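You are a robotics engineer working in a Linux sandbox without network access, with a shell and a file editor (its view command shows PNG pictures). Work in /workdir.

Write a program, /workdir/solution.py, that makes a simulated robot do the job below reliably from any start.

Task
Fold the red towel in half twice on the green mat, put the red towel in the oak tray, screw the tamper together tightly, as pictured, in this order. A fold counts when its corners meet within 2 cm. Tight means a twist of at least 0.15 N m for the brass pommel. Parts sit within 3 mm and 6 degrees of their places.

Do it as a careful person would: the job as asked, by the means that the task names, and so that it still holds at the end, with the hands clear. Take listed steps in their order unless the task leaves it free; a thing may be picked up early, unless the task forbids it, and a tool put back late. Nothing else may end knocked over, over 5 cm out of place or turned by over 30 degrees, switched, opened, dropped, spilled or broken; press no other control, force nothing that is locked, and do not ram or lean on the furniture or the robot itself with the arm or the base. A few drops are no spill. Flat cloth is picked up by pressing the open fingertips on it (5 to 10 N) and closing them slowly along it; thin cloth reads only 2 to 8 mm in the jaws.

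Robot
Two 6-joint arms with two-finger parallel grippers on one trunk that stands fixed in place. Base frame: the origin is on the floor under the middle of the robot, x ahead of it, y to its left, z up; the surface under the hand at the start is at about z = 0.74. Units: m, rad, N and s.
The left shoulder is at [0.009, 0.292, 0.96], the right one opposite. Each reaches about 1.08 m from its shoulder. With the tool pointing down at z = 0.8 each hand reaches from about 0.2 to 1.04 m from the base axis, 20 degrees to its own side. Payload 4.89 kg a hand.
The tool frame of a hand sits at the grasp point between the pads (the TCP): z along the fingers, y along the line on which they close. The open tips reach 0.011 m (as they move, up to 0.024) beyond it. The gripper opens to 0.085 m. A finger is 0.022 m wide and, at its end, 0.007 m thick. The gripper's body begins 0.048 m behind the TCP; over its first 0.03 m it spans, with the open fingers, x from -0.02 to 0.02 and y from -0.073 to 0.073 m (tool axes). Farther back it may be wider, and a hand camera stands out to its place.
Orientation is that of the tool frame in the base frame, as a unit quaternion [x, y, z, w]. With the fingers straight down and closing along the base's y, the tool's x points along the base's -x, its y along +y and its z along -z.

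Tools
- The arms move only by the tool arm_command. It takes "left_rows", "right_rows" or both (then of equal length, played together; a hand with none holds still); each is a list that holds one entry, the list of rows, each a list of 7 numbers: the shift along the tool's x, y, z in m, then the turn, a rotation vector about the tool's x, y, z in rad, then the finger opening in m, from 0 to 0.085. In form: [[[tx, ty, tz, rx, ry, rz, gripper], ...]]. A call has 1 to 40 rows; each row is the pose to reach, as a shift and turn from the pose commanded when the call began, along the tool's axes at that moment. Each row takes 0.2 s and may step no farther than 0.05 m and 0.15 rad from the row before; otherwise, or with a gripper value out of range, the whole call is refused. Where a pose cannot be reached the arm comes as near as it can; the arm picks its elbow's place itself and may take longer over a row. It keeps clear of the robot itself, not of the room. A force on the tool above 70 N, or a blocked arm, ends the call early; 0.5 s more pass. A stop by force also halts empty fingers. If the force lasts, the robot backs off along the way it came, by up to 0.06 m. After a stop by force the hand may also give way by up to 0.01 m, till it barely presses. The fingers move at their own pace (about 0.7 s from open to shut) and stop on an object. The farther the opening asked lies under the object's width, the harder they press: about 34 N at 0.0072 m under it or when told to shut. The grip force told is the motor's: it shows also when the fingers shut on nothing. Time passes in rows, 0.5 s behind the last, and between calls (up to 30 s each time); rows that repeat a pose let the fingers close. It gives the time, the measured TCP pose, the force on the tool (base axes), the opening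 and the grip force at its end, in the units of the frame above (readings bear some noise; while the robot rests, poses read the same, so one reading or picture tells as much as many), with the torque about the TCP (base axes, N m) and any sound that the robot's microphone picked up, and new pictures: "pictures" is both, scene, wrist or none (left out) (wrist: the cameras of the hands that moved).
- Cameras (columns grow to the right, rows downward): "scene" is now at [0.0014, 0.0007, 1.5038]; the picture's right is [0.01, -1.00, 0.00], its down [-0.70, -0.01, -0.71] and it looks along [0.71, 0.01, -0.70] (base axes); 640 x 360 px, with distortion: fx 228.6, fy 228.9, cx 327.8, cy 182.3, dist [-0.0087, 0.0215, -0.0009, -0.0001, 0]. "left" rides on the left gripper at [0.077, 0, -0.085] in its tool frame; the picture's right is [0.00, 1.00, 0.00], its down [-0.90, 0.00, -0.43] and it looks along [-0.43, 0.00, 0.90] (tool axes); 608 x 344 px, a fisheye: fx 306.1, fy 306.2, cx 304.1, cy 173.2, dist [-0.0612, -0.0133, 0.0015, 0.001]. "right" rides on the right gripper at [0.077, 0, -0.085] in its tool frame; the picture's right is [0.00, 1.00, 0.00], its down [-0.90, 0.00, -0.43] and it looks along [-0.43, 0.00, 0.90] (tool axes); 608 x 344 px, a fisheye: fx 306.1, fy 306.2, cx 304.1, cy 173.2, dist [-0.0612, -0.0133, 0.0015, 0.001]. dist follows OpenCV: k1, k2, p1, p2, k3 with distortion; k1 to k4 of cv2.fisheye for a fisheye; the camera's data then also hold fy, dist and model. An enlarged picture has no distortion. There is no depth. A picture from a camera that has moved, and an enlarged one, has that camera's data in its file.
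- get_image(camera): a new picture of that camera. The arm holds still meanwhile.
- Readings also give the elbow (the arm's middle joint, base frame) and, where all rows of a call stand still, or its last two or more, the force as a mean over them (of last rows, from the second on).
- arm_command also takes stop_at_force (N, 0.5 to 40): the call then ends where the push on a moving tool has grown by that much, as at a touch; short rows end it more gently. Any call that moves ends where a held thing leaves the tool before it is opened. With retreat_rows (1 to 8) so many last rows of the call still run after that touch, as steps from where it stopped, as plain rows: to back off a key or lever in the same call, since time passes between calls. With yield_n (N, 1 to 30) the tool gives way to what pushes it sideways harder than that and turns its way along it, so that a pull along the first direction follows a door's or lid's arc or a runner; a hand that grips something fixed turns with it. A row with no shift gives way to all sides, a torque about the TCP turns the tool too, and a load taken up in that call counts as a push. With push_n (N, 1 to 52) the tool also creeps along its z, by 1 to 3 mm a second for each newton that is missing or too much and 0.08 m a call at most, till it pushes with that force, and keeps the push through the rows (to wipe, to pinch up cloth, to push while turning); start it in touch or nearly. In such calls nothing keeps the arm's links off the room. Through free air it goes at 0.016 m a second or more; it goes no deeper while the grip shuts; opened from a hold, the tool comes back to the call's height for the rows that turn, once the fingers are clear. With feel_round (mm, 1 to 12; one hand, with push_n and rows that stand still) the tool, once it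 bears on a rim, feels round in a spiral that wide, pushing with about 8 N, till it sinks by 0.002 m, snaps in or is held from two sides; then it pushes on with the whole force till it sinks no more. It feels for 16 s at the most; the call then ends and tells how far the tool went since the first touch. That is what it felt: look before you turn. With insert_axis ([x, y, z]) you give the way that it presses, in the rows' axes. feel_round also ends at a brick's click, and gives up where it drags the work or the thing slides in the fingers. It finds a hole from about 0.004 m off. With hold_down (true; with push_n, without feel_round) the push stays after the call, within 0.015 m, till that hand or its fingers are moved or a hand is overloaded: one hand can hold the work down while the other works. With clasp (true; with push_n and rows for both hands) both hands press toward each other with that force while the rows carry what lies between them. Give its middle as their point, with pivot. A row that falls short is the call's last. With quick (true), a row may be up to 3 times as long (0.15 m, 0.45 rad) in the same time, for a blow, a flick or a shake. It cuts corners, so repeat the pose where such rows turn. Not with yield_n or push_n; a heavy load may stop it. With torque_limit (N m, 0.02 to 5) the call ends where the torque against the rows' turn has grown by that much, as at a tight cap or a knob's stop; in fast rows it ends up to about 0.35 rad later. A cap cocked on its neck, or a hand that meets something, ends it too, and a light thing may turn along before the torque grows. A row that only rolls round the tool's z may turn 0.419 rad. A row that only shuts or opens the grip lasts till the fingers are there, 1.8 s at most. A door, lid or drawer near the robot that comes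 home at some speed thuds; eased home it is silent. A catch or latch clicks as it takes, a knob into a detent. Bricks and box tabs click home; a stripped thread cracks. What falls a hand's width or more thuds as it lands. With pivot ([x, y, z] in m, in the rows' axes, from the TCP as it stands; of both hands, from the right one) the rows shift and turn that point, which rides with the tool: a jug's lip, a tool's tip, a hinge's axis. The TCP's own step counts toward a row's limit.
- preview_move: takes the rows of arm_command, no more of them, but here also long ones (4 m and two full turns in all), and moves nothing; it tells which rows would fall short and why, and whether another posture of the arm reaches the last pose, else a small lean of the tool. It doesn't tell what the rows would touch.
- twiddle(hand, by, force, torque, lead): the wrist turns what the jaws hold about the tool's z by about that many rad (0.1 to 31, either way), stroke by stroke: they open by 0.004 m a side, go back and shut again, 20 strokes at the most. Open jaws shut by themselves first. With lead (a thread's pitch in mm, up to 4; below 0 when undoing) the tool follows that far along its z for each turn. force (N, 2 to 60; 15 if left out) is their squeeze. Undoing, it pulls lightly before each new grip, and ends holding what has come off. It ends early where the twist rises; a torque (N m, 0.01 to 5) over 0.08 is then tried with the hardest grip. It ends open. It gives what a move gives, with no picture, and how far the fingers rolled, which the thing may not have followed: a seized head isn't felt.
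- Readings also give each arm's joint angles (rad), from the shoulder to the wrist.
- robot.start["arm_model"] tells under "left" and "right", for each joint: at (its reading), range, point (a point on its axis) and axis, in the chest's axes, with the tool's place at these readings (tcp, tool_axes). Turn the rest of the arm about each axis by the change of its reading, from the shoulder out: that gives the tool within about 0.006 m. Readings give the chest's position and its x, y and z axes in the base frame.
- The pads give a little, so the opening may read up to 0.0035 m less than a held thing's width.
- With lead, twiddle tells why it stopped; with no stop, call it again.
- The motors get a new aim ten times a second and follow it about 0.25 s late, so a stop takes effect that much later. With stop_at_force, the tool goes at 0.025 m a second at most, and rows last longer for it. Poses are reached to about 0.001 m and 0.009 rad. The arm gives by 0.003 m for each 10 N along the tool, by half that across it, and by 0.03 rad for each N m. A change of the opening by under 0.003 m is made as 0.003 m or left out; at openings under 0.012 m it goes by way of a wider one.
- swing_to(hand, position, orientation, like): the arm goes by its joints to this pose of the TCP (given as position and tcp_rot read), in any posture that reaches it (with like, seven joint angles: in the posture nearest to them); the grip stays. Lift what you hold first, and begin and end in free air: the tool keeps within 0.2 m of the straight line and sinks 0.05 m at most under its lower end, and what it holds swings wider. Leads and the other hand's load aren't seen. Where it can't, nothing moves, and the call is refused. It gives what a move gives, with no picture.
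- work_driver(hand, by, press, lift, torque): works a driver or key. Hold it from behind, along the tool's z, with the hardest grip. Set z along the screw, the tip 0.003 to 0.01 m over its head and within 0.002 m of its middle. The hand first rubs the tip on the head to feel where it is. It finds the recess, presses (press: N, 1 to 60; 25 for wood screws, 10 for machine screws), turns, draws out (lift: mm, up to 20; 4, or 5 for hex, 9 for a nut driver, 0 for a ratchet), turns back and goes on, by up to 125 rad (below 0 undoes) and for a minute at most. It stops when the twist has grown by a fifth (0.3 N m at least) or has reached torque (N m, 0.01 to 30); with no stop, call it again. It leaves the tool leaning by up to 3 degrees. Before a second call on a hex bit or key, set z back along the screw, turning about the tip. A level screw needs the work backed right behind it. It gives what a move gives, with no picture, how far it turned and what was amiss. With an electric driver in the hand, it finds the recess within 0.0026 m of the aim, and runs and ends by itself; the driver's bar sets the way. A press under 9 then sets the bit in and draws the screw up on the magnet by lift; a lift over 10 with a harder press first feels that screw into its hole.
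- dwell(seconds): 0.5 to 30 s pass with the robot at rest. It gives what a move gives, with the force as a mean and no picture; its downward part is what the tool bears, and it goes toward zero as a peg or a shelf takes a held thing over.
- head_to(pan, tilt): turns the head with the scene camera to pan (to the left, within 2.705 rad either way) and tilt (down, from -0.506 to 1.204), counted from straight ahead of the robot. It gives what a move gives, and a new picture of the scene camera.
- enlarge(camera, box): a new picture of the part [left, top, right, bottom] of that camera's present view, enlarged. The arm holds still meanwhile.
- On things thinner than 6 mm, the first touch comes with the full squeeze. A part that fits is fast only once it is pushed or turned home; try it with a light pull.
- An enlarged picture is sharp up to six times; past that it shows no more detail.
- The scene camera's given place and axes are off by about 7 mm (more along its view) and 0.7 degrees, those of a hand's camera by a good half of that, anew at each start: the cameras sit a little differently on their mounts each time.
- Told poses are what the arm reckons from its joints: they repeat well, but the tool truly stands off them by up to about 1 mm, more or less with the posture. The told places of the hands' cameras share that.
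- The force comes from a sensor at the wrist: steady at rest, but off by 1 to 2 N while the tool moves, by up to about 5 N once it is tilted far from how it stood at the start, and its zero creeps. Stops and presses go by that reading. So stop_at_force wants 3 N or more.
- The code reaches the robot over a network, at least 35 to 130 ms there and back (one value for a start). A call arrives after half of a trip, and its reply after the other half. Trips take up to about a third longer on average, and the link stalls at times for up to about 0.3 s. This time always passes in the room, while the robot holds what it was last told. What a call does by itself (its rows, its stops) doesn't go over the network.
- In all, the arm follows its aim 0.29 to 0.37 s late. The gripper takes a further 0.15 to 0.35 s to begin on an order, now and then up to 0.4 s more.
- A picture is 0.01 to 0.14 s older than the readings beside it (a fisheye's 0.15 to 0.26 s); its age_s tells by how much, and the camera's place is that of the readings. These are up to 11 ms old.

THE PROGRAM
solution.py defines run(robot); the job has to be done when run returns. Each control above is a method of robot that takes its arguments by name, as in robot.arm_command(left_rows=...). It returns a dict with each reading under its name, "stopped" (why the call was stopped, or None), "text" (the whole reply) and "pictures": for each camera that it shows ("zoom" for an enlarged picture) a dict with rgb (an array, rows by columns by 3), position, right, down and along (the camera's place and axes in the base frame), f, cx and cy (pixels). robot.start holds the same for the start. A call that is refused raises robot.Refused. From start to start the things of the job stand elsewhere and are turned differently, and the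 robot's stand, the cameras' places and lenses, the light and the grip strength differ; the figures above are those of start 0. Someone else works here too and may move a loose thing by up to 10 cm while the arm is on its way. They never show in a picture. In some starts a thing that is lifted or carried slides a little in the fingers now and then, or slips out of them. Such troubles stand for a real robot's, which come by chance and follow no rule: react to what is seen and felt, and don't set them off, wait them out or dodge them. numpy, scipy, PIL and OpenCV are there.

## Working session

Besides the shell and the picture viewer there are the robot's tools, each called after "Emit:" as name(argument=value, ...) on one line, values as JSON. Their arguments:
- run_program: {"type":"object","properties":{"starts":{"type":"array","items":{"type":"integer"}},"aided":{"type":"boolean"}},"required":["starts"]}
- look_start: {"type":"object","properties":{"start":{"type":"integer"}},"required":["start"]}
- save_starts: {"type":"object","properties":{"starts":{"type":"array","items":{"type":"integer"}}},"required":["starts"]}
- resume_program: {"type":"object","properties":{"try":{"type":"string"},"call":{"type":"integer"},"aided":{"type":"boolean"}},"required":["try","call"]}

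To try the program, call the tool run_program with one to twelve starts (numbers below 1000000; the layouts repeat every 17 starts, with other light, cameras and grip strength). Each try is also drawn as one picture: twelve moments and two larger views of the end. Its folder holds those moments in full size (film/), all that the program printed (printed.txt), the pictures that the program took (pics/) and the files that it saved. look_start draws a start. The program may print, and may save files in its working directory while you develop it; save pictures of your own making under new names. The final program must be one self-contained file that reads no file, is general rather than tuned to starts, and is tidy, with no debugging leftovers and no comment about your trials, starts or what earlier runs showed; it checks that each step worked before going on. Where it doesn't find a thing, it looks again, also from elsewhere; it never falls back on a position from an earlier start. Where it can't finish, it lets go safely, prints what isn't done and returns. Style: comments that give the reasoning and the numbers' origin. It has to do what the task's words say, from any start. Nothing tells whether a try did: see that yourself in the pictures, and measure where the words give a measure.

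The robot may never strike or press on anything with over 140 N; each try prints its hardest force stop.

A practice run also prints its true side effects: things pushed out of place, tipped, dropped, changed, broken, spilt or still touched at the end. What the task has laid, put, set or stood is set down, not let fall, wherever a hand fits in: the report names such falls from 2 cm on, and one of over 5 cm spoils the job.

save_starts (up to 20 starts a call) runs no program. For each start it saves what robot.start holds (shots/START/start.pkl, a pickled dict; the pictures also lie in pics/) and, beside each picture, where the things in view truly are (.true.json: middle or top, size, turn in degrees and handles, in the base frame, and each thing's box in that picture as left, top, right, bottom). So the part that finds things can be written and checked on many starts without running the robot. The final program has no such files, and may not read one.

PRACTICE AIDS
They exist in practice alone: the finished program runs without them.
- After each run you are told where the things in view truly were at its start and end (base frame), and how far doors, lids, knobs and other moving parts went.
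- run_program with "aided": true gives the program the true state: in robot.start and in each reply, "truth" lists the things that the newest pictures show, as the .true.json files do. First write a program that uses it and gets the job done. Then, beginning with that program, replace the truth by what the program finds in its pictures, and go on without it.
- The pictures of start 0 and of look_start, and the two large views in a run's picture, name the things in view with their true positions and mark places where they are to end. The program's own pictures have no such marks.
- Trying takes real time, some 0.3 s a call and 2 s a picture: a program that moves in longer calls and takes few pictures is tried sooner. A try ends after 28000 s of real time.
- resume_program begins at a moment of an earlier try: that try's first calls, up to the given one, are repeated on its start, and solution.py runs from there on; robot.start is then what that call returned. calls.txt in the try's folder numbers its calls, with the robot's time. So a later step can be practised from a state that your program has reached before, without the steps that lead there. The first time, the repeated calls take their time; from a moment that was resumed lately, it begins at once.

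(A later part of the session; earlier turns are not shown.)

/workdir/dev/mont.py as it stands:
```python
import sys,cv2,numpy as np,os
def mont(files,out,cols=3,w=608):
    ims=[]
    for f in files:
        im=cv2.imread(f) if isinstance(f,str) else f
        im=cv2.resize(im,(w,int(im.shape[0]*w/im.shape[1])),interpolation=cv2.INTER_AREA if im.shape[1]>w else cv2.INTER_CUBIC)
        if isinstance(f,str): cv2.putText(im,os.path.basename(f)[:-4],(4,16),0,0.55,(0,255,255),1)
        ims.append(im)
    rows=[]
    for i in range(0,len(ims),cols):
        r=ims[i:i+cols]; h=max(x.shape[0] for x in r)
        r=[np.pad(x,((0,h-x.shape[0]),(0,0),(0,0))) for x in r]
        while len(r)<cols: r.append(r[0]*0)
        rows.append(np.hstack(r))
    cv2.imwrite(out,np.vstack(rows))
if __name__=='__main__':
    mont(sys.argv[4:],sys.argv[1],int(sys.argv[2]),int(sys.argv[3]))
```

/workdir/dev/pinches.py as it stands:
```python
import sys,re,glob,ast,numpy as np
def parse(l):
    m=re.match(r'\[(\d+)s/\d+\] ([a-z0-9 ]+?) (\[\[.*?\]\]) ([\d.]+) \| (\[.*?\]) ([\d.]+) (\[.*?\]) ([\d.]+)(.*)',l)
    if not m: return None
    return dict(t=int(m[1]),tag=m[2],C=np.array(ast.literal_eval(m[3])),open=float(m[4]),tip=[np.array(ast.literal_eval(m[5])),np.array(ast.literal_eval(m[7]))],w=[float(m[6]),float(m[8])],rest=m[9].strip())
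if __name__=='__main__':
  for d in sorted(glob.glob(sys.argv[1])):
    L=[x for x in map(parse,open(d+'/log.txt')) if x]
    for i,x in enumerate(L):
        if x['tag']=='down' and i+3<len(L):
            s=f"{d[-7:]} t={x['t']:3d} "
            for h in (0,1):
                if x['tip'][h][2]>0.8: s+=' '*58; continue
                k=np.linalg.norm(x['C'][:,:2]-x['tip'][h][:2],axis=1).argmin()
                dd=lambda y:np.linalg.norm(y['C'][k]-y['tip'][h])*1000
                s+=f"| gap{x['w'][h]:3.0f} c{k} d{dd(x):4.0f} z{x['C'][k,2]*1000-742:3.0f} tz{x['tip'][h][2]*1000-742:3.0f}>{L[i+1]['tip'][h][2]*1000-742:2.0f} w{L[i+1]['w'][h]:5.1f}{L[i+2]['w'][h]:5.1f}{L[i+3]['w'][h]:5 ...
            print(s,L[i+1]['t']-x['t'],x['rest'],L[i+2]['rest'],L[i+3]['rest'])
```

Emit:
resume_program(try="runs/007_start3", call=37, aided=true)

```text
start 3: the program ran to its end; ended at 121 s after 23 calls; force stops 0; side effects: none; picture: runs/014_start3/film.png
truly, at the start (base frame, m): red towel middle [0.783, -0.088, 0.763], its own corners [[0.728, -0.098, 0.743], [0.813, -0.185, 0.749], [0.817, -0.104, 0.795], [0.804, 0.027, 0.743]], 25% lying open; green mat top [0.745, -0.095, 0.742], turned -90.0 degrees; towel tray top [0.723, 0.239, 0.746], turned -91.0 degrees; tamping disc middle [1.057, -0.33, 0.777], turned -48.0 degrees; blue levelling collar middle [0.655, -0.357, 0.745], turned 100.0 degrees; walnut tamper grip middle [0.827, -0.474, 0.758], turned -178.0 degrees; brass pommel middle [0.758, -0.362, 0.749], turned -57.0 degrees; new seal middle [0.675, -0.503, 0.745], turned -90.0 degrees; brass crown disc middle [0.655, -0.581, 0.745], turned -90.0 degrees; knurled nut middle [0.655, -0.653, 0.748], turned -90.0 degrees; cracked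 seal middle [0.76, -0.503, 0.745], turned -90.0 degrees; oak tray middle [0.723, 0.239, 0.754], turned -91.0 degrees; yellow tray middle [0.72, -0.76, 0.751], turned -90.0 degrees
truly, at the end (base frame, m): red towel middle [0.673, -0.097, 0.747], its own corners [[0.639, 0.07, 0.766], [0.655, -0.245, 0.779], [0.638, -0.267, 0.743], [0.648, 0.058, 0.743]], 42% lying open; green mat top [0.745, -0.095, 0.742], turned -90.0 degrees; towel tray top [0.723, 0.239, 0.746], turned -91.0 degrees; tamping disc middle [1.057, -0.33, 0.777], turned -48.0 degrees; blue levelling collar middle [0.655, -0.357, 0.745], turned 100.0 degrees; walnut tamper grip middle [0.827, -0.474, 0.758], turned -178.0 degrees; brass pommel middle [0.758, -0.362, 0.749], turned -57.0 degrees; oak tray middle [0.723, 0.239, 0.754], turned -91.0 degrees; new seal middle [0.675, -0.503, 0.745], turned -90.0 degrees; cracked seal middle [0.76, -0.503, 0.745], turned -90.0 degrees; brass crown disc middle [0.655, -0.581, 0.745], turned -90.0 degrees; knurled nut middle [0.655, -0.653, 0.748], turned -90.0 degrees; leaflet middle [1.039, -0.028, 0.873], turned -91.0 degrees; yellow tray middle [0.72, -0.76, 0.751], turned -90.0 degrees
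```

```bash
cd /workdir; for d in runs/01[234]*; do grep -v down $d/log.txt | cut -c1-220; done; python3 dev/mont.py m.png 4 480 runs/01[234]*/d*.jpg
```

```text
variant 0
TRIAL right 0.038 0.008 0.05 8
[99s/26] shut [[0.63, 0.07, 0.759], [0.645, -0.25, 0.754], [0.657, -0.251, 0.743], [0.625, 0.08, 0.743]] 0.45 | [0.685, 0.204, 0.97] 85.2 [0.665, -0.256, 0.744] 2.4  
  f [-2.6, -2.9, 7.4]
[100s/33] up [[0.63, 0.07, 0.759], [0.665, -0.225, 0.82], [0.643, -0.265, 0.747], [0.625, 0.08, 0.743]] 0.44 | [0.686, 0.204, 0.97] 85.2 [0.685, -0.232, 0.811] 2.4  
[104s/53] free [[0.63, 0.07, 0.759], [0.631, -0.257, 0.759], [0.643, -0.266, 0.743], [0.625, 0.08, 0.743]] 0.45 | [0.686, 0.204, 0.97] 85.2 [0.662, -0.259, 0.82] 25.7  
TRIAL left 0.038 0.008 0 8
[114s/78] shut [[0.642, 0.061, 0.757], [0.632, -0.252, 0.759], [0.642, -0.265, 0.743], [0.625, 0.079, 0.743]] 0.44 | [0.636, 0.053, 0.745] 2.0 [0.685, -0.396, 0.968] 25.7  
  f [-3.3, 3.4, 8.6]
[115s/84] up [[0.666, 0.041, 0.823], [0.632, -0.251, 0.759], [0.642, -0.265, 0.743], [0.625, 0.08, 0.743]] 0.43 | [0.659, 0.033, 0.812] 2.0 [0.685, -0.396, 0.968] 25.7  
[119s/98] free [[0.629, 0.069, 0.766], [0.632, -0.251, 0.759], [0.642, -0.265, 0.743], [0.625, 0.08, 0.743]] 0.44 | [0.632, 0.057, 0.821] 25.2 [0.685, -0.396, 0.968] 25.7  
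variant 1
TRIAL right 0.05 0.008 0.05 8
[100s/25] shut [[0.631, 0.07, 0.759], [0.652, -0.24, 0.755], [0.665, -0.241, 0.743], [0.625, 0.08, 0.743]] 0.43 | [0.685, 0.204, 0.969] 85.2 [0.672, -0.247, 0.744] 3.2  
  f [-0.9, -2.0, 5.1]
[101s/32] up [[0.631, 0.07, 0.759], [0.672, -0.216, 0.821], [0.684, -0.217, 0.809], [0.625, 0.08, 0.743]] 0.4 | [0.686, 0.204, 0.969] 85.2 [0.692, -0.223, 0.81] 3.2  
[105s/49] free [[0.631, 0.07, 0.759], [0.626, -0.253, 0.744], [0.654, -0.253, 0.743], [0.625, 0.08, 0.743]] 0.46 | [0.686, 0.204, 0.969] 85.2 [0.669, -0.25, 0.821] 25.2  
TRIAL left 0.05 0.008 0.02 16
[114s/78] shut [[0.65, 0.053, 0.771], [0.624, -0.25, 0.743], [0.654, -0.253, 0.743], [0.65, 0.062, 0.743]] 0.42 | [0.645, 0.046, 0.744] 3.2 [0.685, -0.396, 0.969] 25.2  
  f [-4.2, 4.9, 15.5]
[116s/86] up [[0.674, 0.033, 0.834], [0.624, -0.25, 0.743], [0.654, -0.253, 0.743], [0.641, 0.072, 0.743]] 0.42 | [0.669, 0.025, 0.807] 3.2 [0.686, -0.396, 0.969] 25.2  
[120s/104] free [[0.628, 0.065, 0.77], [0.624, -0.25, 0.743], [0.654, -0.258, 0.745], [0.639, 0.074, 0.743]] 0.45 | [0.642, 0.049, 0.82] 25.2 [0.686, -0.396, 0.969] 25.2  
variant 2
TRIAL right 0.055 0.008 0.05 10
[100s/28] shut [[0.629, 0.068, 0.758], [0.651, -0.237, 0.772], [0.639, -0.243, 0.755], [0.625, 0.08, 0.743]] 0.42 | [0.685, 0.204, 0.97] 85.2 [0.679, -0.228, 0.744] 10.0  
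  f [-0.4, -7.7, 11.1]
[102s/34] up [[0.629, 0.067, 0.758], [0.651, -0.205, 0.833], [0.646, -0.263, 0.743], [0.625, 0.08, 0.743]] 0.39 | [0.686, 0.205, 0.969] 85.2 [0.676, -0.195, 0.809] 9.5  
[106s/50] free [[0.629, 0.068, 0.758], [0.655, -0.248, 0.78], [0.638, -0.267, 0.743], [0.625, 0.08, 0.743]] 0.43 | [0.686, 0.205, 0.969] 85.2 [0.679, -0.232, 0.82] 25.7  
TRIAL left 0.055 0.008 0.02 20
[115s/82] shut [[0.65, 0.049, 0.78], [0.655, -0.245, 0.779], [0.638, -0.267, 0.743], [0.645, 0.046, 0.742]] 0.4 | [0.66, 0.033, 0.744] 4.1 [0.684, -0.395, 0.968] 25.7  
  f [0.1, 15.1, 21.7]
[117s/92] up [[0.643, 0.016, 0.837], [0.655, -0.245, 0.779], [0.638, -0.267, 0.743], [0.644, 0.011, 0.799]] 0.35 | [0.66, -0.0, 0.805] 3.6 [0.685, -0.395, 0.968] 25.7  
[121s/109] free [[0.639, 0.07, 0.766], [0.655, -0.245, 0.779], [0.638, -0.267, 0.743], [0.648, 0.058, 0.743]] 0.42 | [0.659, 0.037, 0.819] 25.7 [0.685, -0.395, 0.968] 25.7  
```

View /workdir/m.png

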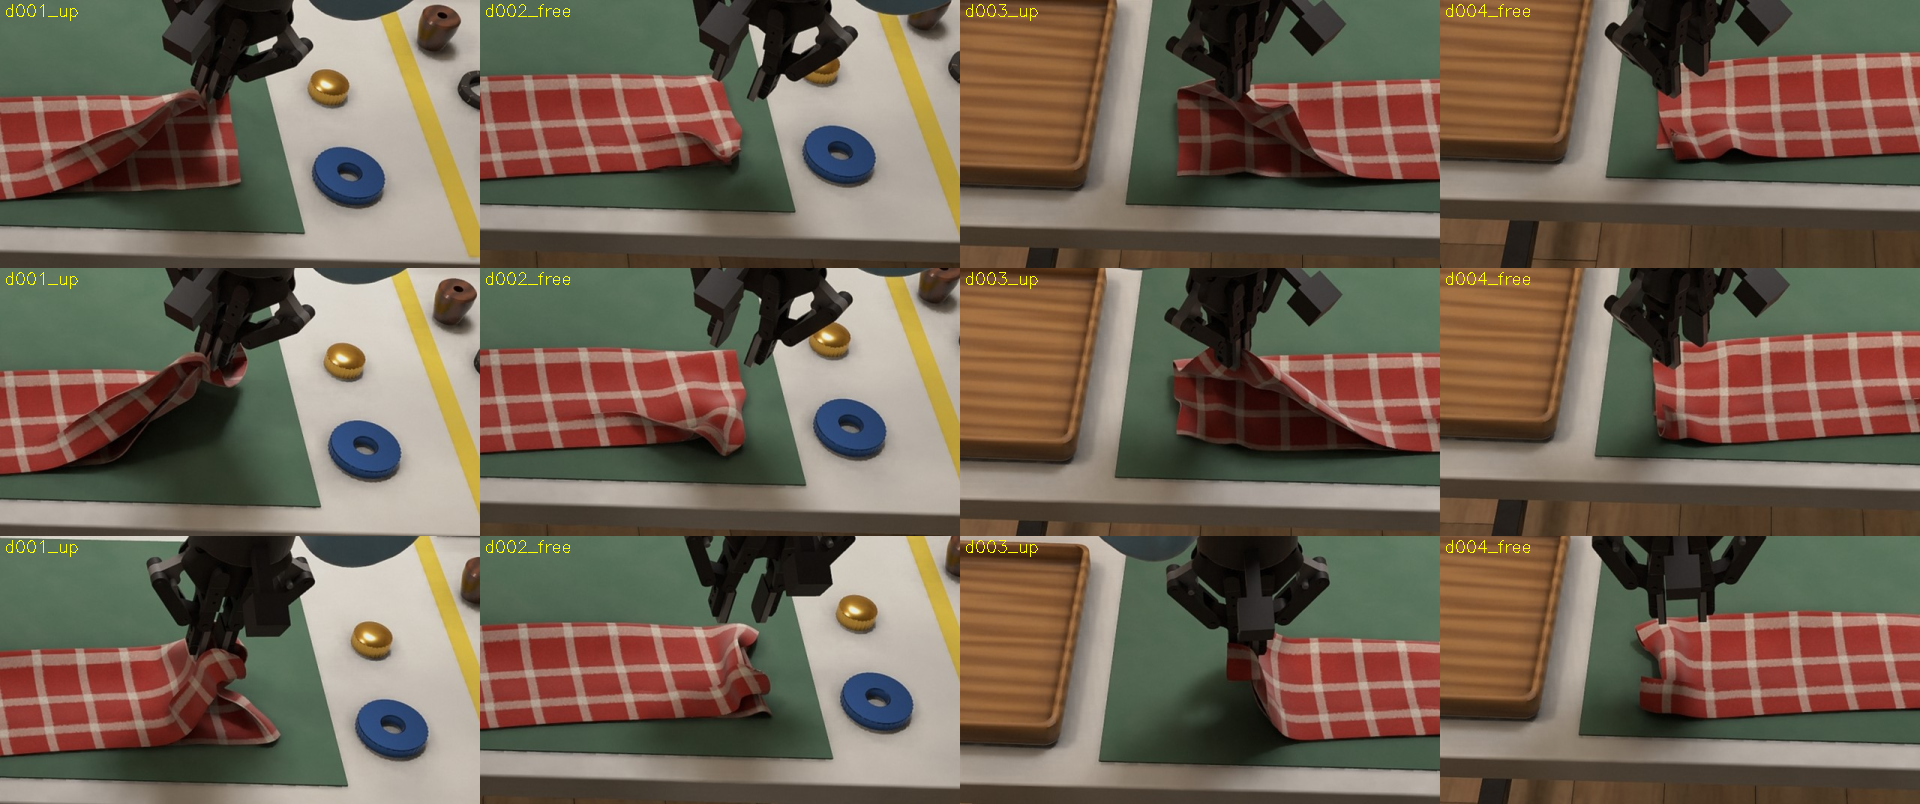

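```bash
cd /workdir; python3 - <<'EOF'
import sys,glob,re
sys.path.insert(0,'dev')
from pinches import *
from mont import mont
import cv2
for d in sorted(glob.glob('runs/007*')):
    last=None
    for l in open(d+'/log.txt'):
        x=parse(l)
        if x and x['tag']=='taut': last=x
        if l.startswith('span'): print(d[-1],l.strip(),'true',round(last['tip'][0][2]-last['C'][:,2].min(),3),np.round(last['C'][last['C'][:,2].argmin(),0]-last['tip'][0][0],3),end=' | ')
        if x and x['tag']=='laid': print('laid',round(x['tip'][0][0]-x['C'][:,0].min(),3),x['open'])
mont(sorted(glob.glob('runs/007*/d*sheet.jpg')),'m.png',6,320)
a=cv2.imread('m.png'); mont(sorted(glob.glob('runs/007*/d*top.jpg'))[22:],'m2.png',6,320); b=cv2.imread('m2.png'); cv2.imwrite('m.png',np.vstack([a,b]))
EOF
```

```text
0 span 0.418 length 0.174 true 0.176 0.003 | laid 0.196 0.57
0 span 0.352 length 0.228 true 0.225 -0.013 | laid 0.222 0.93
1 span 0.35 length 0.174 true 0.188 0.002 | laid 0.195 0.46
1 span 0.315 length 0.135 true 0.166 0.027 | laid 0.174 0.46
2 span 0.258 length 0.099 true 0.274 0.021 | laid 0.159 0.37
2 span 0.435 length 0.027 true 0.164 0.049 | laid 0.081 0.33
2 span 0.401 length 0.369 true 0.358 -0.005 | laid 0.321 0.51
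3 span 0.369 length 0.168 true 0.201 0.007 | laid 0.205 0.51
3 span 0.333 length 0.231 true 0.231 -0.005 | laid 0.233 0.95
4 span 0.294 length 0.24 true 0.221 -0.015 | laid 0.228 0.61
4 span 0.35 length 0.189 true 0.176 -0.007 | laid 0.195 0.49
5 span 0.25 length 0.204 true 0.227 -0.007 | laid 0.233 0.75
5 span 0.294 length 0.228 true 0.238 0.006 | laid 0.234 0.91
6 span 0.419 length 0.324 true 0.252 -0.071 | laid 0.261 0.47
6 span 0.344 length 0.369 true 0.358 -0.012 | laid 0.199 0.45
7 span 0.352 length 0.198 true 0.219 0.01 | laid 0.204 0.79
```

View /workdir/m.png

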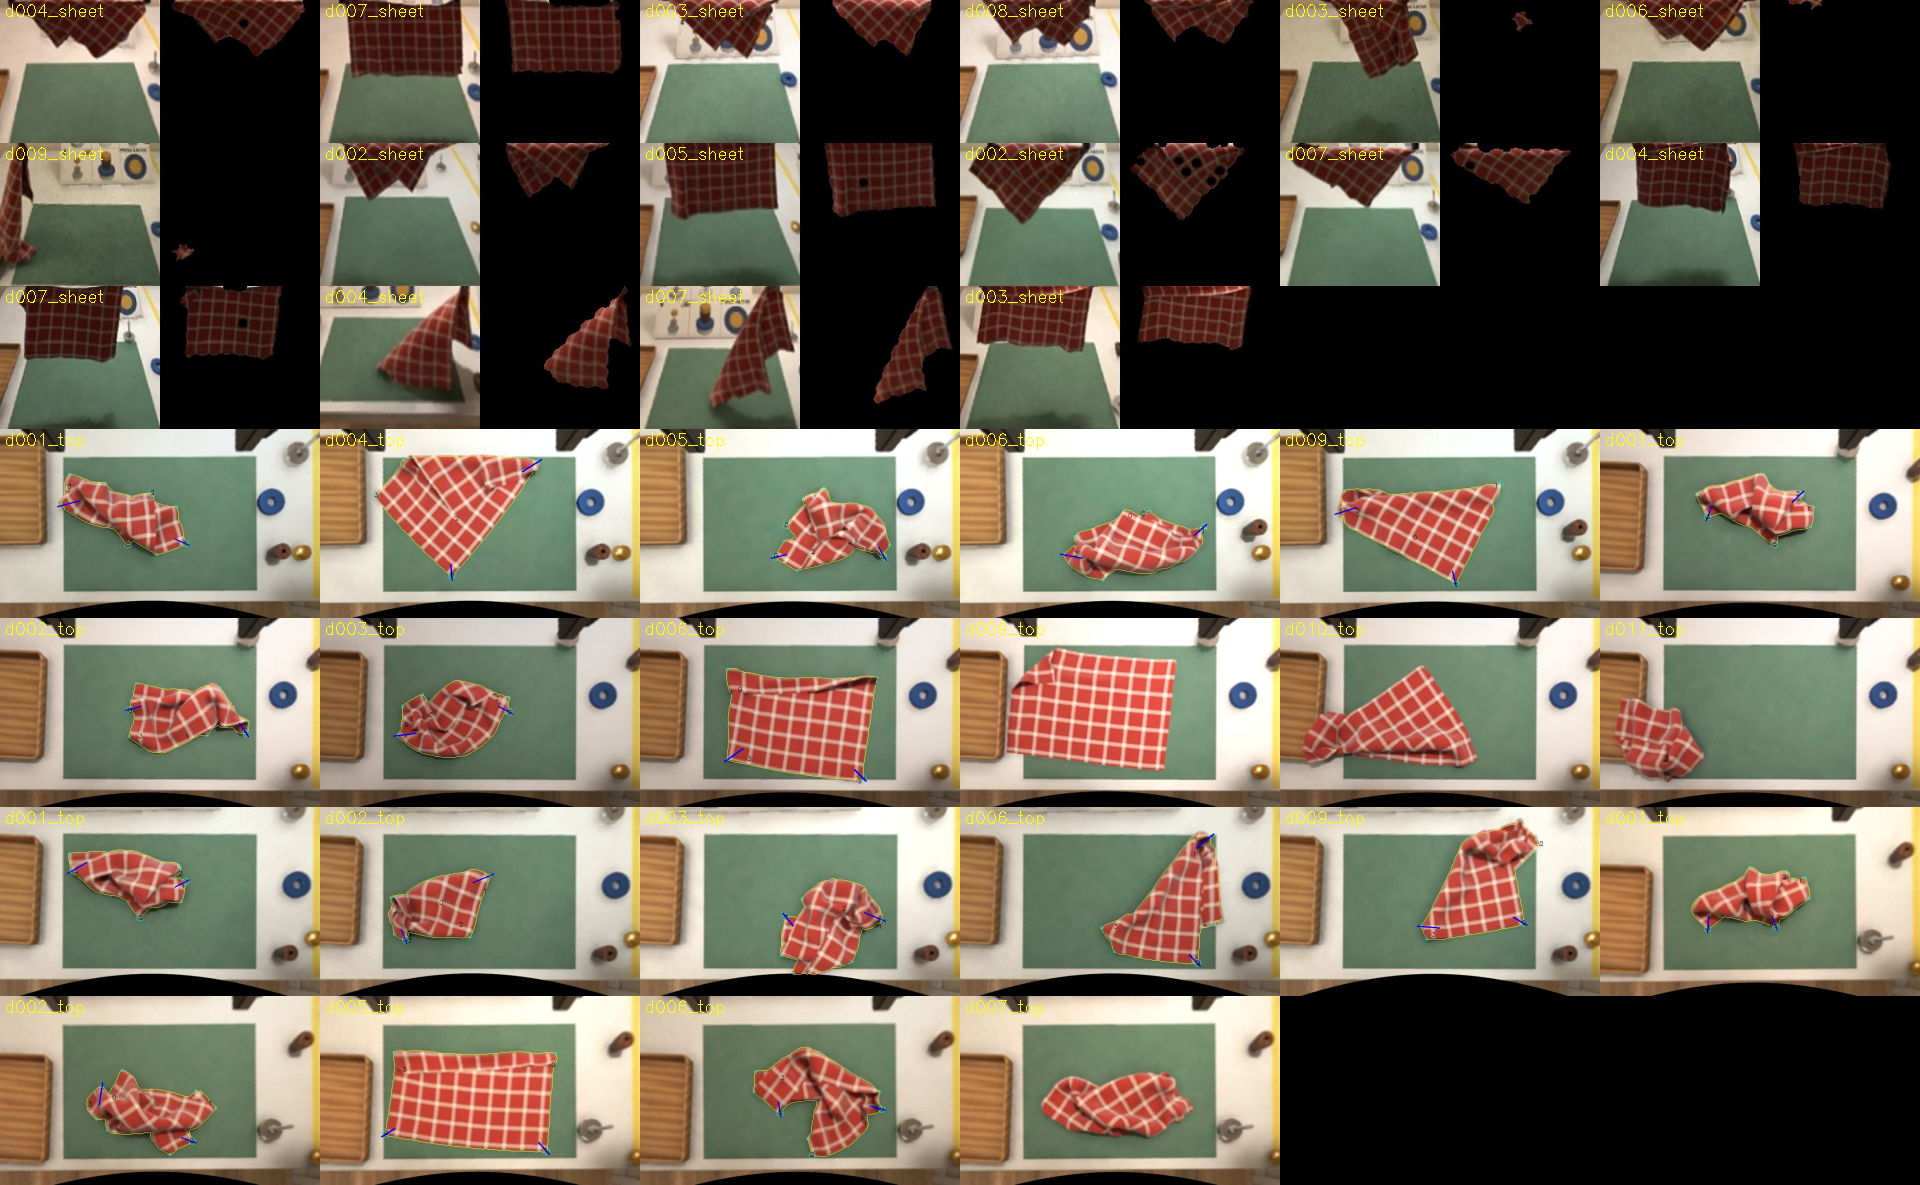

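```bash
cd /workdir; cat build.sh; wc -l dev/*.py; cat dev/a_head.py dev/dbg.py dev/b_motion.py dev/c_cam.py
```

```text
#!/bin/bash
cd /workdir/dev; cat a_head.py dbg.py [b-y]_*.py ${1:-z_run.py} > ../solution.py; python3 -m py_compile ../solution.py
   46 dev/a_head.py
  123 dev/b_motion.py
   48 dev/base0.py
   69 dev/c_cam.py
  151 dev/d_cell.py
   35 dev/dbg.py
   85 dev/e_look.py
   76 dev/exp1.py
   16 dev/exp2.py
   44 dev/exputil.py
  173 dev/f_cloth.py
   61 dev/g_fold.py
   43 dev/kin.py
   17 dev/mont.py
   17 dev/pinches.py
   14 dev/short.py
   10 dev/tools.py
   18 dev/vis0.py
   16 dev/z_run.py
 1062 total
import copy
import itertools

import cv2
import numpy as np
from scipy import ndimage, optimize
from scipy.spatial.transform import Rotation as Rot

HANDS = ("left", "right")
SIDE = {"left": 1.0, "right": -1.0}          # sign of y on each hand's own side
OTHER = {"left": "right", "right": "left"}
UP = np.array([0.0, 0.0, 1.0])


class Trouble(Exception):
    """A step cannot be finished; the text says why."""


def unit(v):
    v = np.asarray(v, float)
    return v / (np.linalg.norm(v) + 1e-12)


def wrap(angle, period=2 * np.pi):
    return (angle + period / 2) % period - period / 2


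def heading(v):
    return float(np.arctan2(v[1], v[0]))


def bearing(angle):
    return np.array([np.cos(angle), np.sin(angle)])


def at(xy, z):
    return np.array([xy[0], xy[1], z], float)


def down(yaw=0.0, nod=0.0):
    """Fingers down. At yaw 0 they close along the base's y and the camera is on the robot's
    side. nod swings the fingers away from the camera about their closing line, so both
    fingertips stay equally high."""
    return Rot.from_rotvec([0, 0, yaw]) * Rot.from_quat([0, 1, 0, 0]) * Rot.from_rotvec([0, -nod, 0])


import time as _time, pickle as _pickle
_T0=_time.time()
def LOG(*a):
    with open('log.txt','a') as f:
        f.write(' '.join(str(np.round(x,3).tolist()) if isinstance(x,(np.ndarray,float,np.floating)) else str(x) for x in a)+'\n')
_N=[0]
def SAVE(name,im):
    _N[0]+=1
    cv2.imwrite(f'd{_N[0]:03d}_{name}.jpg',im[...,::-1] if im.ndim==3 else im,[cv2.IMWRITE_JPEG_QUALITY,90])
_TRUTH={}
def TRUE(reply,name):
    for t in reply.get('truth',[]): _TRUTH[t['name']]=t
    return _TRUTH.get(name)
def TW(a,tag):
    t=TRUE(a.reply,'red towel')
    LOG(f"[{a.reply['clock']:.0f}s/{_time.time()-_T0:.0f}]",tag,*( (t['own_corners'],t['lies_open']) if t else ()),'|',*[x for h in HANDS for x in (np.array(a.reply[h+'_position'])+a.measured(h)[1].apply([0,0,.024]),float(round(a.width(h)*1000,1)))], 'STOP' if a.reply['stopped'] else '', 'SHORT' if 'out of reach' in a.reply['text'] or 'short' in a.reply['text'] else '')
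    if 'short' in a.reply['text'] or 'out of reach' in a.reply['text']: LOG('    TEXT',a.reply['text'][:300])
    return t and np.array(t['own_corners'])
def KEEP(cell,top):
    C=TW(cell.arms,'look'); SAVE('top',top.rgb)
    cv2.imwrite(f'k{_N[0]:03d}.png',top.rgb[...,::-1])
    with open(f'k{_N[0]:03d}.txt','w') as f: f.write(repr(dict(C=None if C is None else C.tolist(),mat=[cell.mat.centre.tolist(),cell.mat.half.tolist(),float(cell.mat.yaw)])))
    top.n=_N[0]
def AID(cell,tips):
    C=np.array(_TRUTH['red towel']['own_corners'])
    for t in tips: t.corner=float(np.linalg.norm(C[:,:2]-t.xy,axis=1).min()<0.012)
def MARK(top,tips,pinches):
    im=top.rgb.copy(); P=lambda xy: tuple(int(round(v)) for v in top.plan.to_cell(xy))
    cv2.drawContours(im,cv2.findContours(top.mask.astype(np.uint8),0,1)[0],-1,(255,255,0),1)
    for t in tips: cv2.circle(im,P(t.xy),int(3+5*max(t.corner,0)),(0,255,255),1)
    for p in pinches:
        d=bearing(p.yaw+np.pi/2)*p.gap/2; cv2.line(im,P(p.xy-d),P(p.xy+d),(0,0,255),2)
    if 'red towel' in _TRUTH:
        for i,c in enumerate(_TRUTH['red towel']['own_corners']): cv2.putText(im,str(i),tuple(np.array(P(np.array(c)))+[-4,4]),0,0.45,(0,0,0),1)
    cv2.imwrite(f'd{top.n:03d}_top.jpg',im[...,::-1])
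# ---------------------------------------------------------------------------- motion

class ArmModel:
    """Kinematics from robot.start["arm_model"], to pick poses that the arm can reach."""

    def __init__(self, model, chest):
        self.used = [i for i, a in enumerate(model["axis"]) if np.linalg.norm(a) > 0.5]
        self.home = np.array(model["at"])[self.used]
        self.limits = np.array(model["range"])[self.used]
        self.points = np.array(model["point"])[self.used] + chest
        self.axes = np.array([unit(model["axis"][i]) for i in self.used])
        self.tcp = np.array(model["tcp"]) + chest
        self.tool = Rot.from_matrix(np.array(model["tool_axes"]).T).as_matrix()

    def forward(self, q):
        turn, shift, points, axes = np.eye(3), np.zeros(3), [], []
        for own, point, axis in zip(Rot.from_rotvec(self.axes * (q - self.home)[:, None]).as_matrix(),
                                    self.points, self.axes):
            points.append(turn @ point + shift)
            axes.append(turn @ axis)
            shift = shift + turn @ (point - own @ point)
            turn = turn @ own
        return turn @ self.tcp + shift, turn @ self.tool, np.array(points), np.array(axes)

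    def reaches(self, position, rot, bend=0.3):
        """True if the pose is reached in the start's posture with the elbow bent by `bend`."""
        q, goal = self.home.copy(), rot.as_matrix()
        for _ in range(30):
            tcp, tool, points, axes = self.forward(q)
            error = np.r_[position - tcp, 0.3 * Rot.from_matrix(goal @ tool.T).as_rotvec()]
            if np.linalg.norm(error) < 5e-4:
                return q[2] > bend and abs(q[4]) > 0.35 and abs(q[5]) < self.limits[5, 1] - 0.1
            jac = np.vstack([np.cross(axes, tcp - points).T, 0.3 * axes.T])
            step = np.linalg.solve(jac.T @ jac + 1e-4 * np.eye(6), jac.T @ error)
            q = np.clip(q + step * min(1.0, 0.5 / np.abs(step).max()), *self.limits.T)
        return False


class Arms:
    """Moves both hands to poses in the base frame and keeps track of what was commanded."""

    def __init__(self, robot):
        self.robot, self.reply = robot, robot.start
        chest = np.array(self.reply["chest position"])
        self.model = {h: ArmModel(self.reply["arm_model"][h], chest) for h in HANDS}
        self.pos = {h: self.measured(h)[0] for h in HANDS}
        self.rot = {h: self.measured(h)[1] for h in HANDS}
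        self.gap = {h: min(0.085, self.width(h)) for h in HANDS}

    def measured(self, hand):
        return np.array(self.reply[hand + "_position"]), Rot.from_quat(self.reply[hand + "_tcp_rot"])

    def width(self, hand):
        return self.reply[hand + "_width"]

    def force(self, hand):
        return np.array(self.reply.get(hand + "_mean force", self.reply[hand + "_wrist_force"]))

    def take_reply(self, reply):
        """After a stop or a press the commanded pose is no longer the last row: where the
        reading differs by more than the arm's accuracy (1 mm, 0.009 rad), go by the reading."""
        self.reply = reply
        for hand in HANDS:
            pos, rot = self.measured(hand)
            if np.linalg.norm(pos - self.pos[hand]) > 0.0015:
                self.pos[hand] = pos
            if (rot.inv() * self.rot[hand]).magnitude() > 0.012:
                self.rot[hand] = rot
        return reply

    def play(self, paths, **options):
        """paths: for each hand equally many (position, rotation, opening), one a row."""
        count = len(next(iter(paths.values())))
        for first in range(0, count, 40):
            rows = {}
            for hand, path in paths.items():
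                back, part = self.rot[hand].inv(), path[first:first + 40]
                rows[hand + "_rows"] = [[np.r_[back.apply(p - self.pos[hand]), (back * r).as_rotvec(), g].tolist()
                                         for p, r, g in part]]
            reply = self.robot.arm_command(**rows, **options)
            for hand, path in paths.items():
                self.pos[hand], self.rot[hand], self.gap[hand] = path[first:first + 40][-1]
            if self.take_reply(reply)["stopped"]:
                break
        return self.reply

    def follow(self, *waypoints, step=0.045, settle=0, **options):
        """Straight lines through waypoints, each {hand: (position, rotation, opening)}; None
        keeps a value. The hands arrive together. Rows may step 0.05 m and 0.15 rad at most."""
        hands = {h for w in waypoints for h in w}
        now = {h: (self.pos[h], self.rot[h], self.gap[h]) for h in hands}
        paths = {h: [] for h in hands}
        for waypoint in waypoints:
            goal = {h: tuple(old if new is None else new for new, old in
                             zip(waypoint.get(h, (None,) * 3), now[h])) for h in hands}
            shift = {h: np.asarray(goal[h][0], float) - now[h][0] for h in hands}
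            turn = {h: (now[h][1].inv() * goal[h][1]).as_rotvec() for h in hands}
            count = max(1, *(int(np.ceil(max(np.linalg.norm(shift[h]) / step, np.linalg.norm(turn[h]) / 0.145)))
                             for h in hands))
            for h in hands:
                paths[h] += [(now[h][0] + shift[h] * k, now[h][1] * Rot.from_rotvec(turn[h] * k), goal[h][2])
                             for k in np.arange(1, count + 1) / count]
                now[h] = paths[h][-1]
        return self.play({h: p + p[-1:] * settle for h, p in paths.items()}, **options)

    def go(self, hand, position=None, rot=None, gap=None, **options):
        return self.follow({hand: (position, rot, gap)}, **options)

    def leaning(self, hand, position, yaw=0.0, least=0.0):
        """The most upright rotation that reaches there: leaning the fingers away from the
        shoulder brings the wrist nearer to it."""
        away = unit(np.asarray(position)[:2] - self.model[hand].points[0][:2])
        for lean in np.arange(least, 1.5, 0.08):
            rot = Rot.from_rotvec(lean * np.array([away[1], -away[0], 0])) * down(yaw)
            if self.model[hand].reaches(position, rot):
                break
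        return rot

    def pose(self, hand, position, yaw=0.0, gap=None):
        position = np.asarray(position, float)
        return position, self.leaning(hand, position, yaw), gap


# ---------------------------------------------------------------------------- cameras

class View:
    """A picture with its camera: maps between base-frame points and pixels."""

    def __init__(self, picture):
        self.rgb = picture["rgb"]
        self.origin = np.array(picture["position"], float)
        self.axes = np.array([picture["right"], picture["down"], picture["along"]], float)
        self.focal = np.array([picture["f"], picture.get("fy", picture["f"])])
        self.centre = np.array([picture["cx"], picture["cy"]])
        self.dist = np.array(picture.get("dist", np.zeros(5)), float)
        self.fisheye = picture.get("model") == "fisheye"

    def remounted(self, tool, error):
        """The same picture from a camera shifted and turned by `error`, given in the tool's axes."""
        view = copy.copy(self)
        view.origin = self.origin + tool.apply(error[:3])
        view.axes = Rot.from_rotvec(tool.apply(error[3:])).apply(self.axes)
        return view

    def pixels(self, points):
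        x, y, z = np.moveaxis((np.asarray(points, float) - self.origin) @ self.axes.T, -1, 0)
        k = self.dist
        if self.fisheye:
            r = np.hypot(x, y) + 1e-12
            t = np.arctan2(r, z)
            s = t * (1 + k[0] * t ** 2 + k[1] * t ** 4 + k[2] * t ** 6 + k[3] * t ** 8) / r
            u, v = x * s, y * s
        else:
            x, y = x / np.maximum(z, 1e-3), y / np.maximum(z, 1e-3)
            r2 = x * x + y * y
            s = 1 + k[0] * r2 + k[1] * r2 ** 2 + k[4] * r2 ** 3
            u = x * s + 2 * k[2] * x * y + k[3] * (r2 + 2 * x * x)
            v = y * s + k[2] * (r2 + 2 * y * y) + 2 * k[3] * x * y
        return np.stack([u, v], -1) * self.focal + self.centre

    def rays(self, pixels):
        flat = ((np.asarray(pixels, float).reshape(-1, 1, 2) - self.centre) / self.focal)
        undo = cv2.fisheye.undistortPoints if self.fisheye else cv2.undistortPoints
        flat = undo(flat, np.eye(3), self.dist).reshape(-1, 2)
        rays = np.c_[flat, np.ones(len(flat))] @ self.axes
        return (rays / np.linalg.norm(rays, axis=1)[:, None]).reshape(np.shape(pixels)[:-1] + (3,))

    def on_level(self, pixels, z):
        rays = self.rays(pixels)
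        return self.origin + rays * ((z - self.origin[2]) / rays[..., 2:])

    def sample(self, points, image=None):
        uv = self.pixels(points).astype(np.float32)
        return cv2.remap(self.rgb if image is None else image, uv[..., 0], uv[..., 1], cv2.INTER_LINEAR)


class Plan:
    """A grid on a level plane, as seen from above: rows run toward the robot, columns to its right."""

    def __init__(self, centre, half, z, res=0.001):
        self.corner, self.res, self.z = np.asarray(centre[:2]) + half, res, z
        rows, cols = np.meshgrid(*(np.arange(int(2 * h / res) + 1) for h in half), indexing="ij")
        self.xy = self.corner - np.stack([rows, cols], -1) * res
        self.points = np.concatenate([self.xy, np.full(rows.shape + (1,), z)], -1)

    def to_xy(self, col_row):
        return self.corner - np.asarray(col_row, float)[..., ::-1] * self.res

    def to_cell(self, xy):
        return ((self.corner - np.asarray(xy)[..., :2]) / self.res)[..., ::-1]
```

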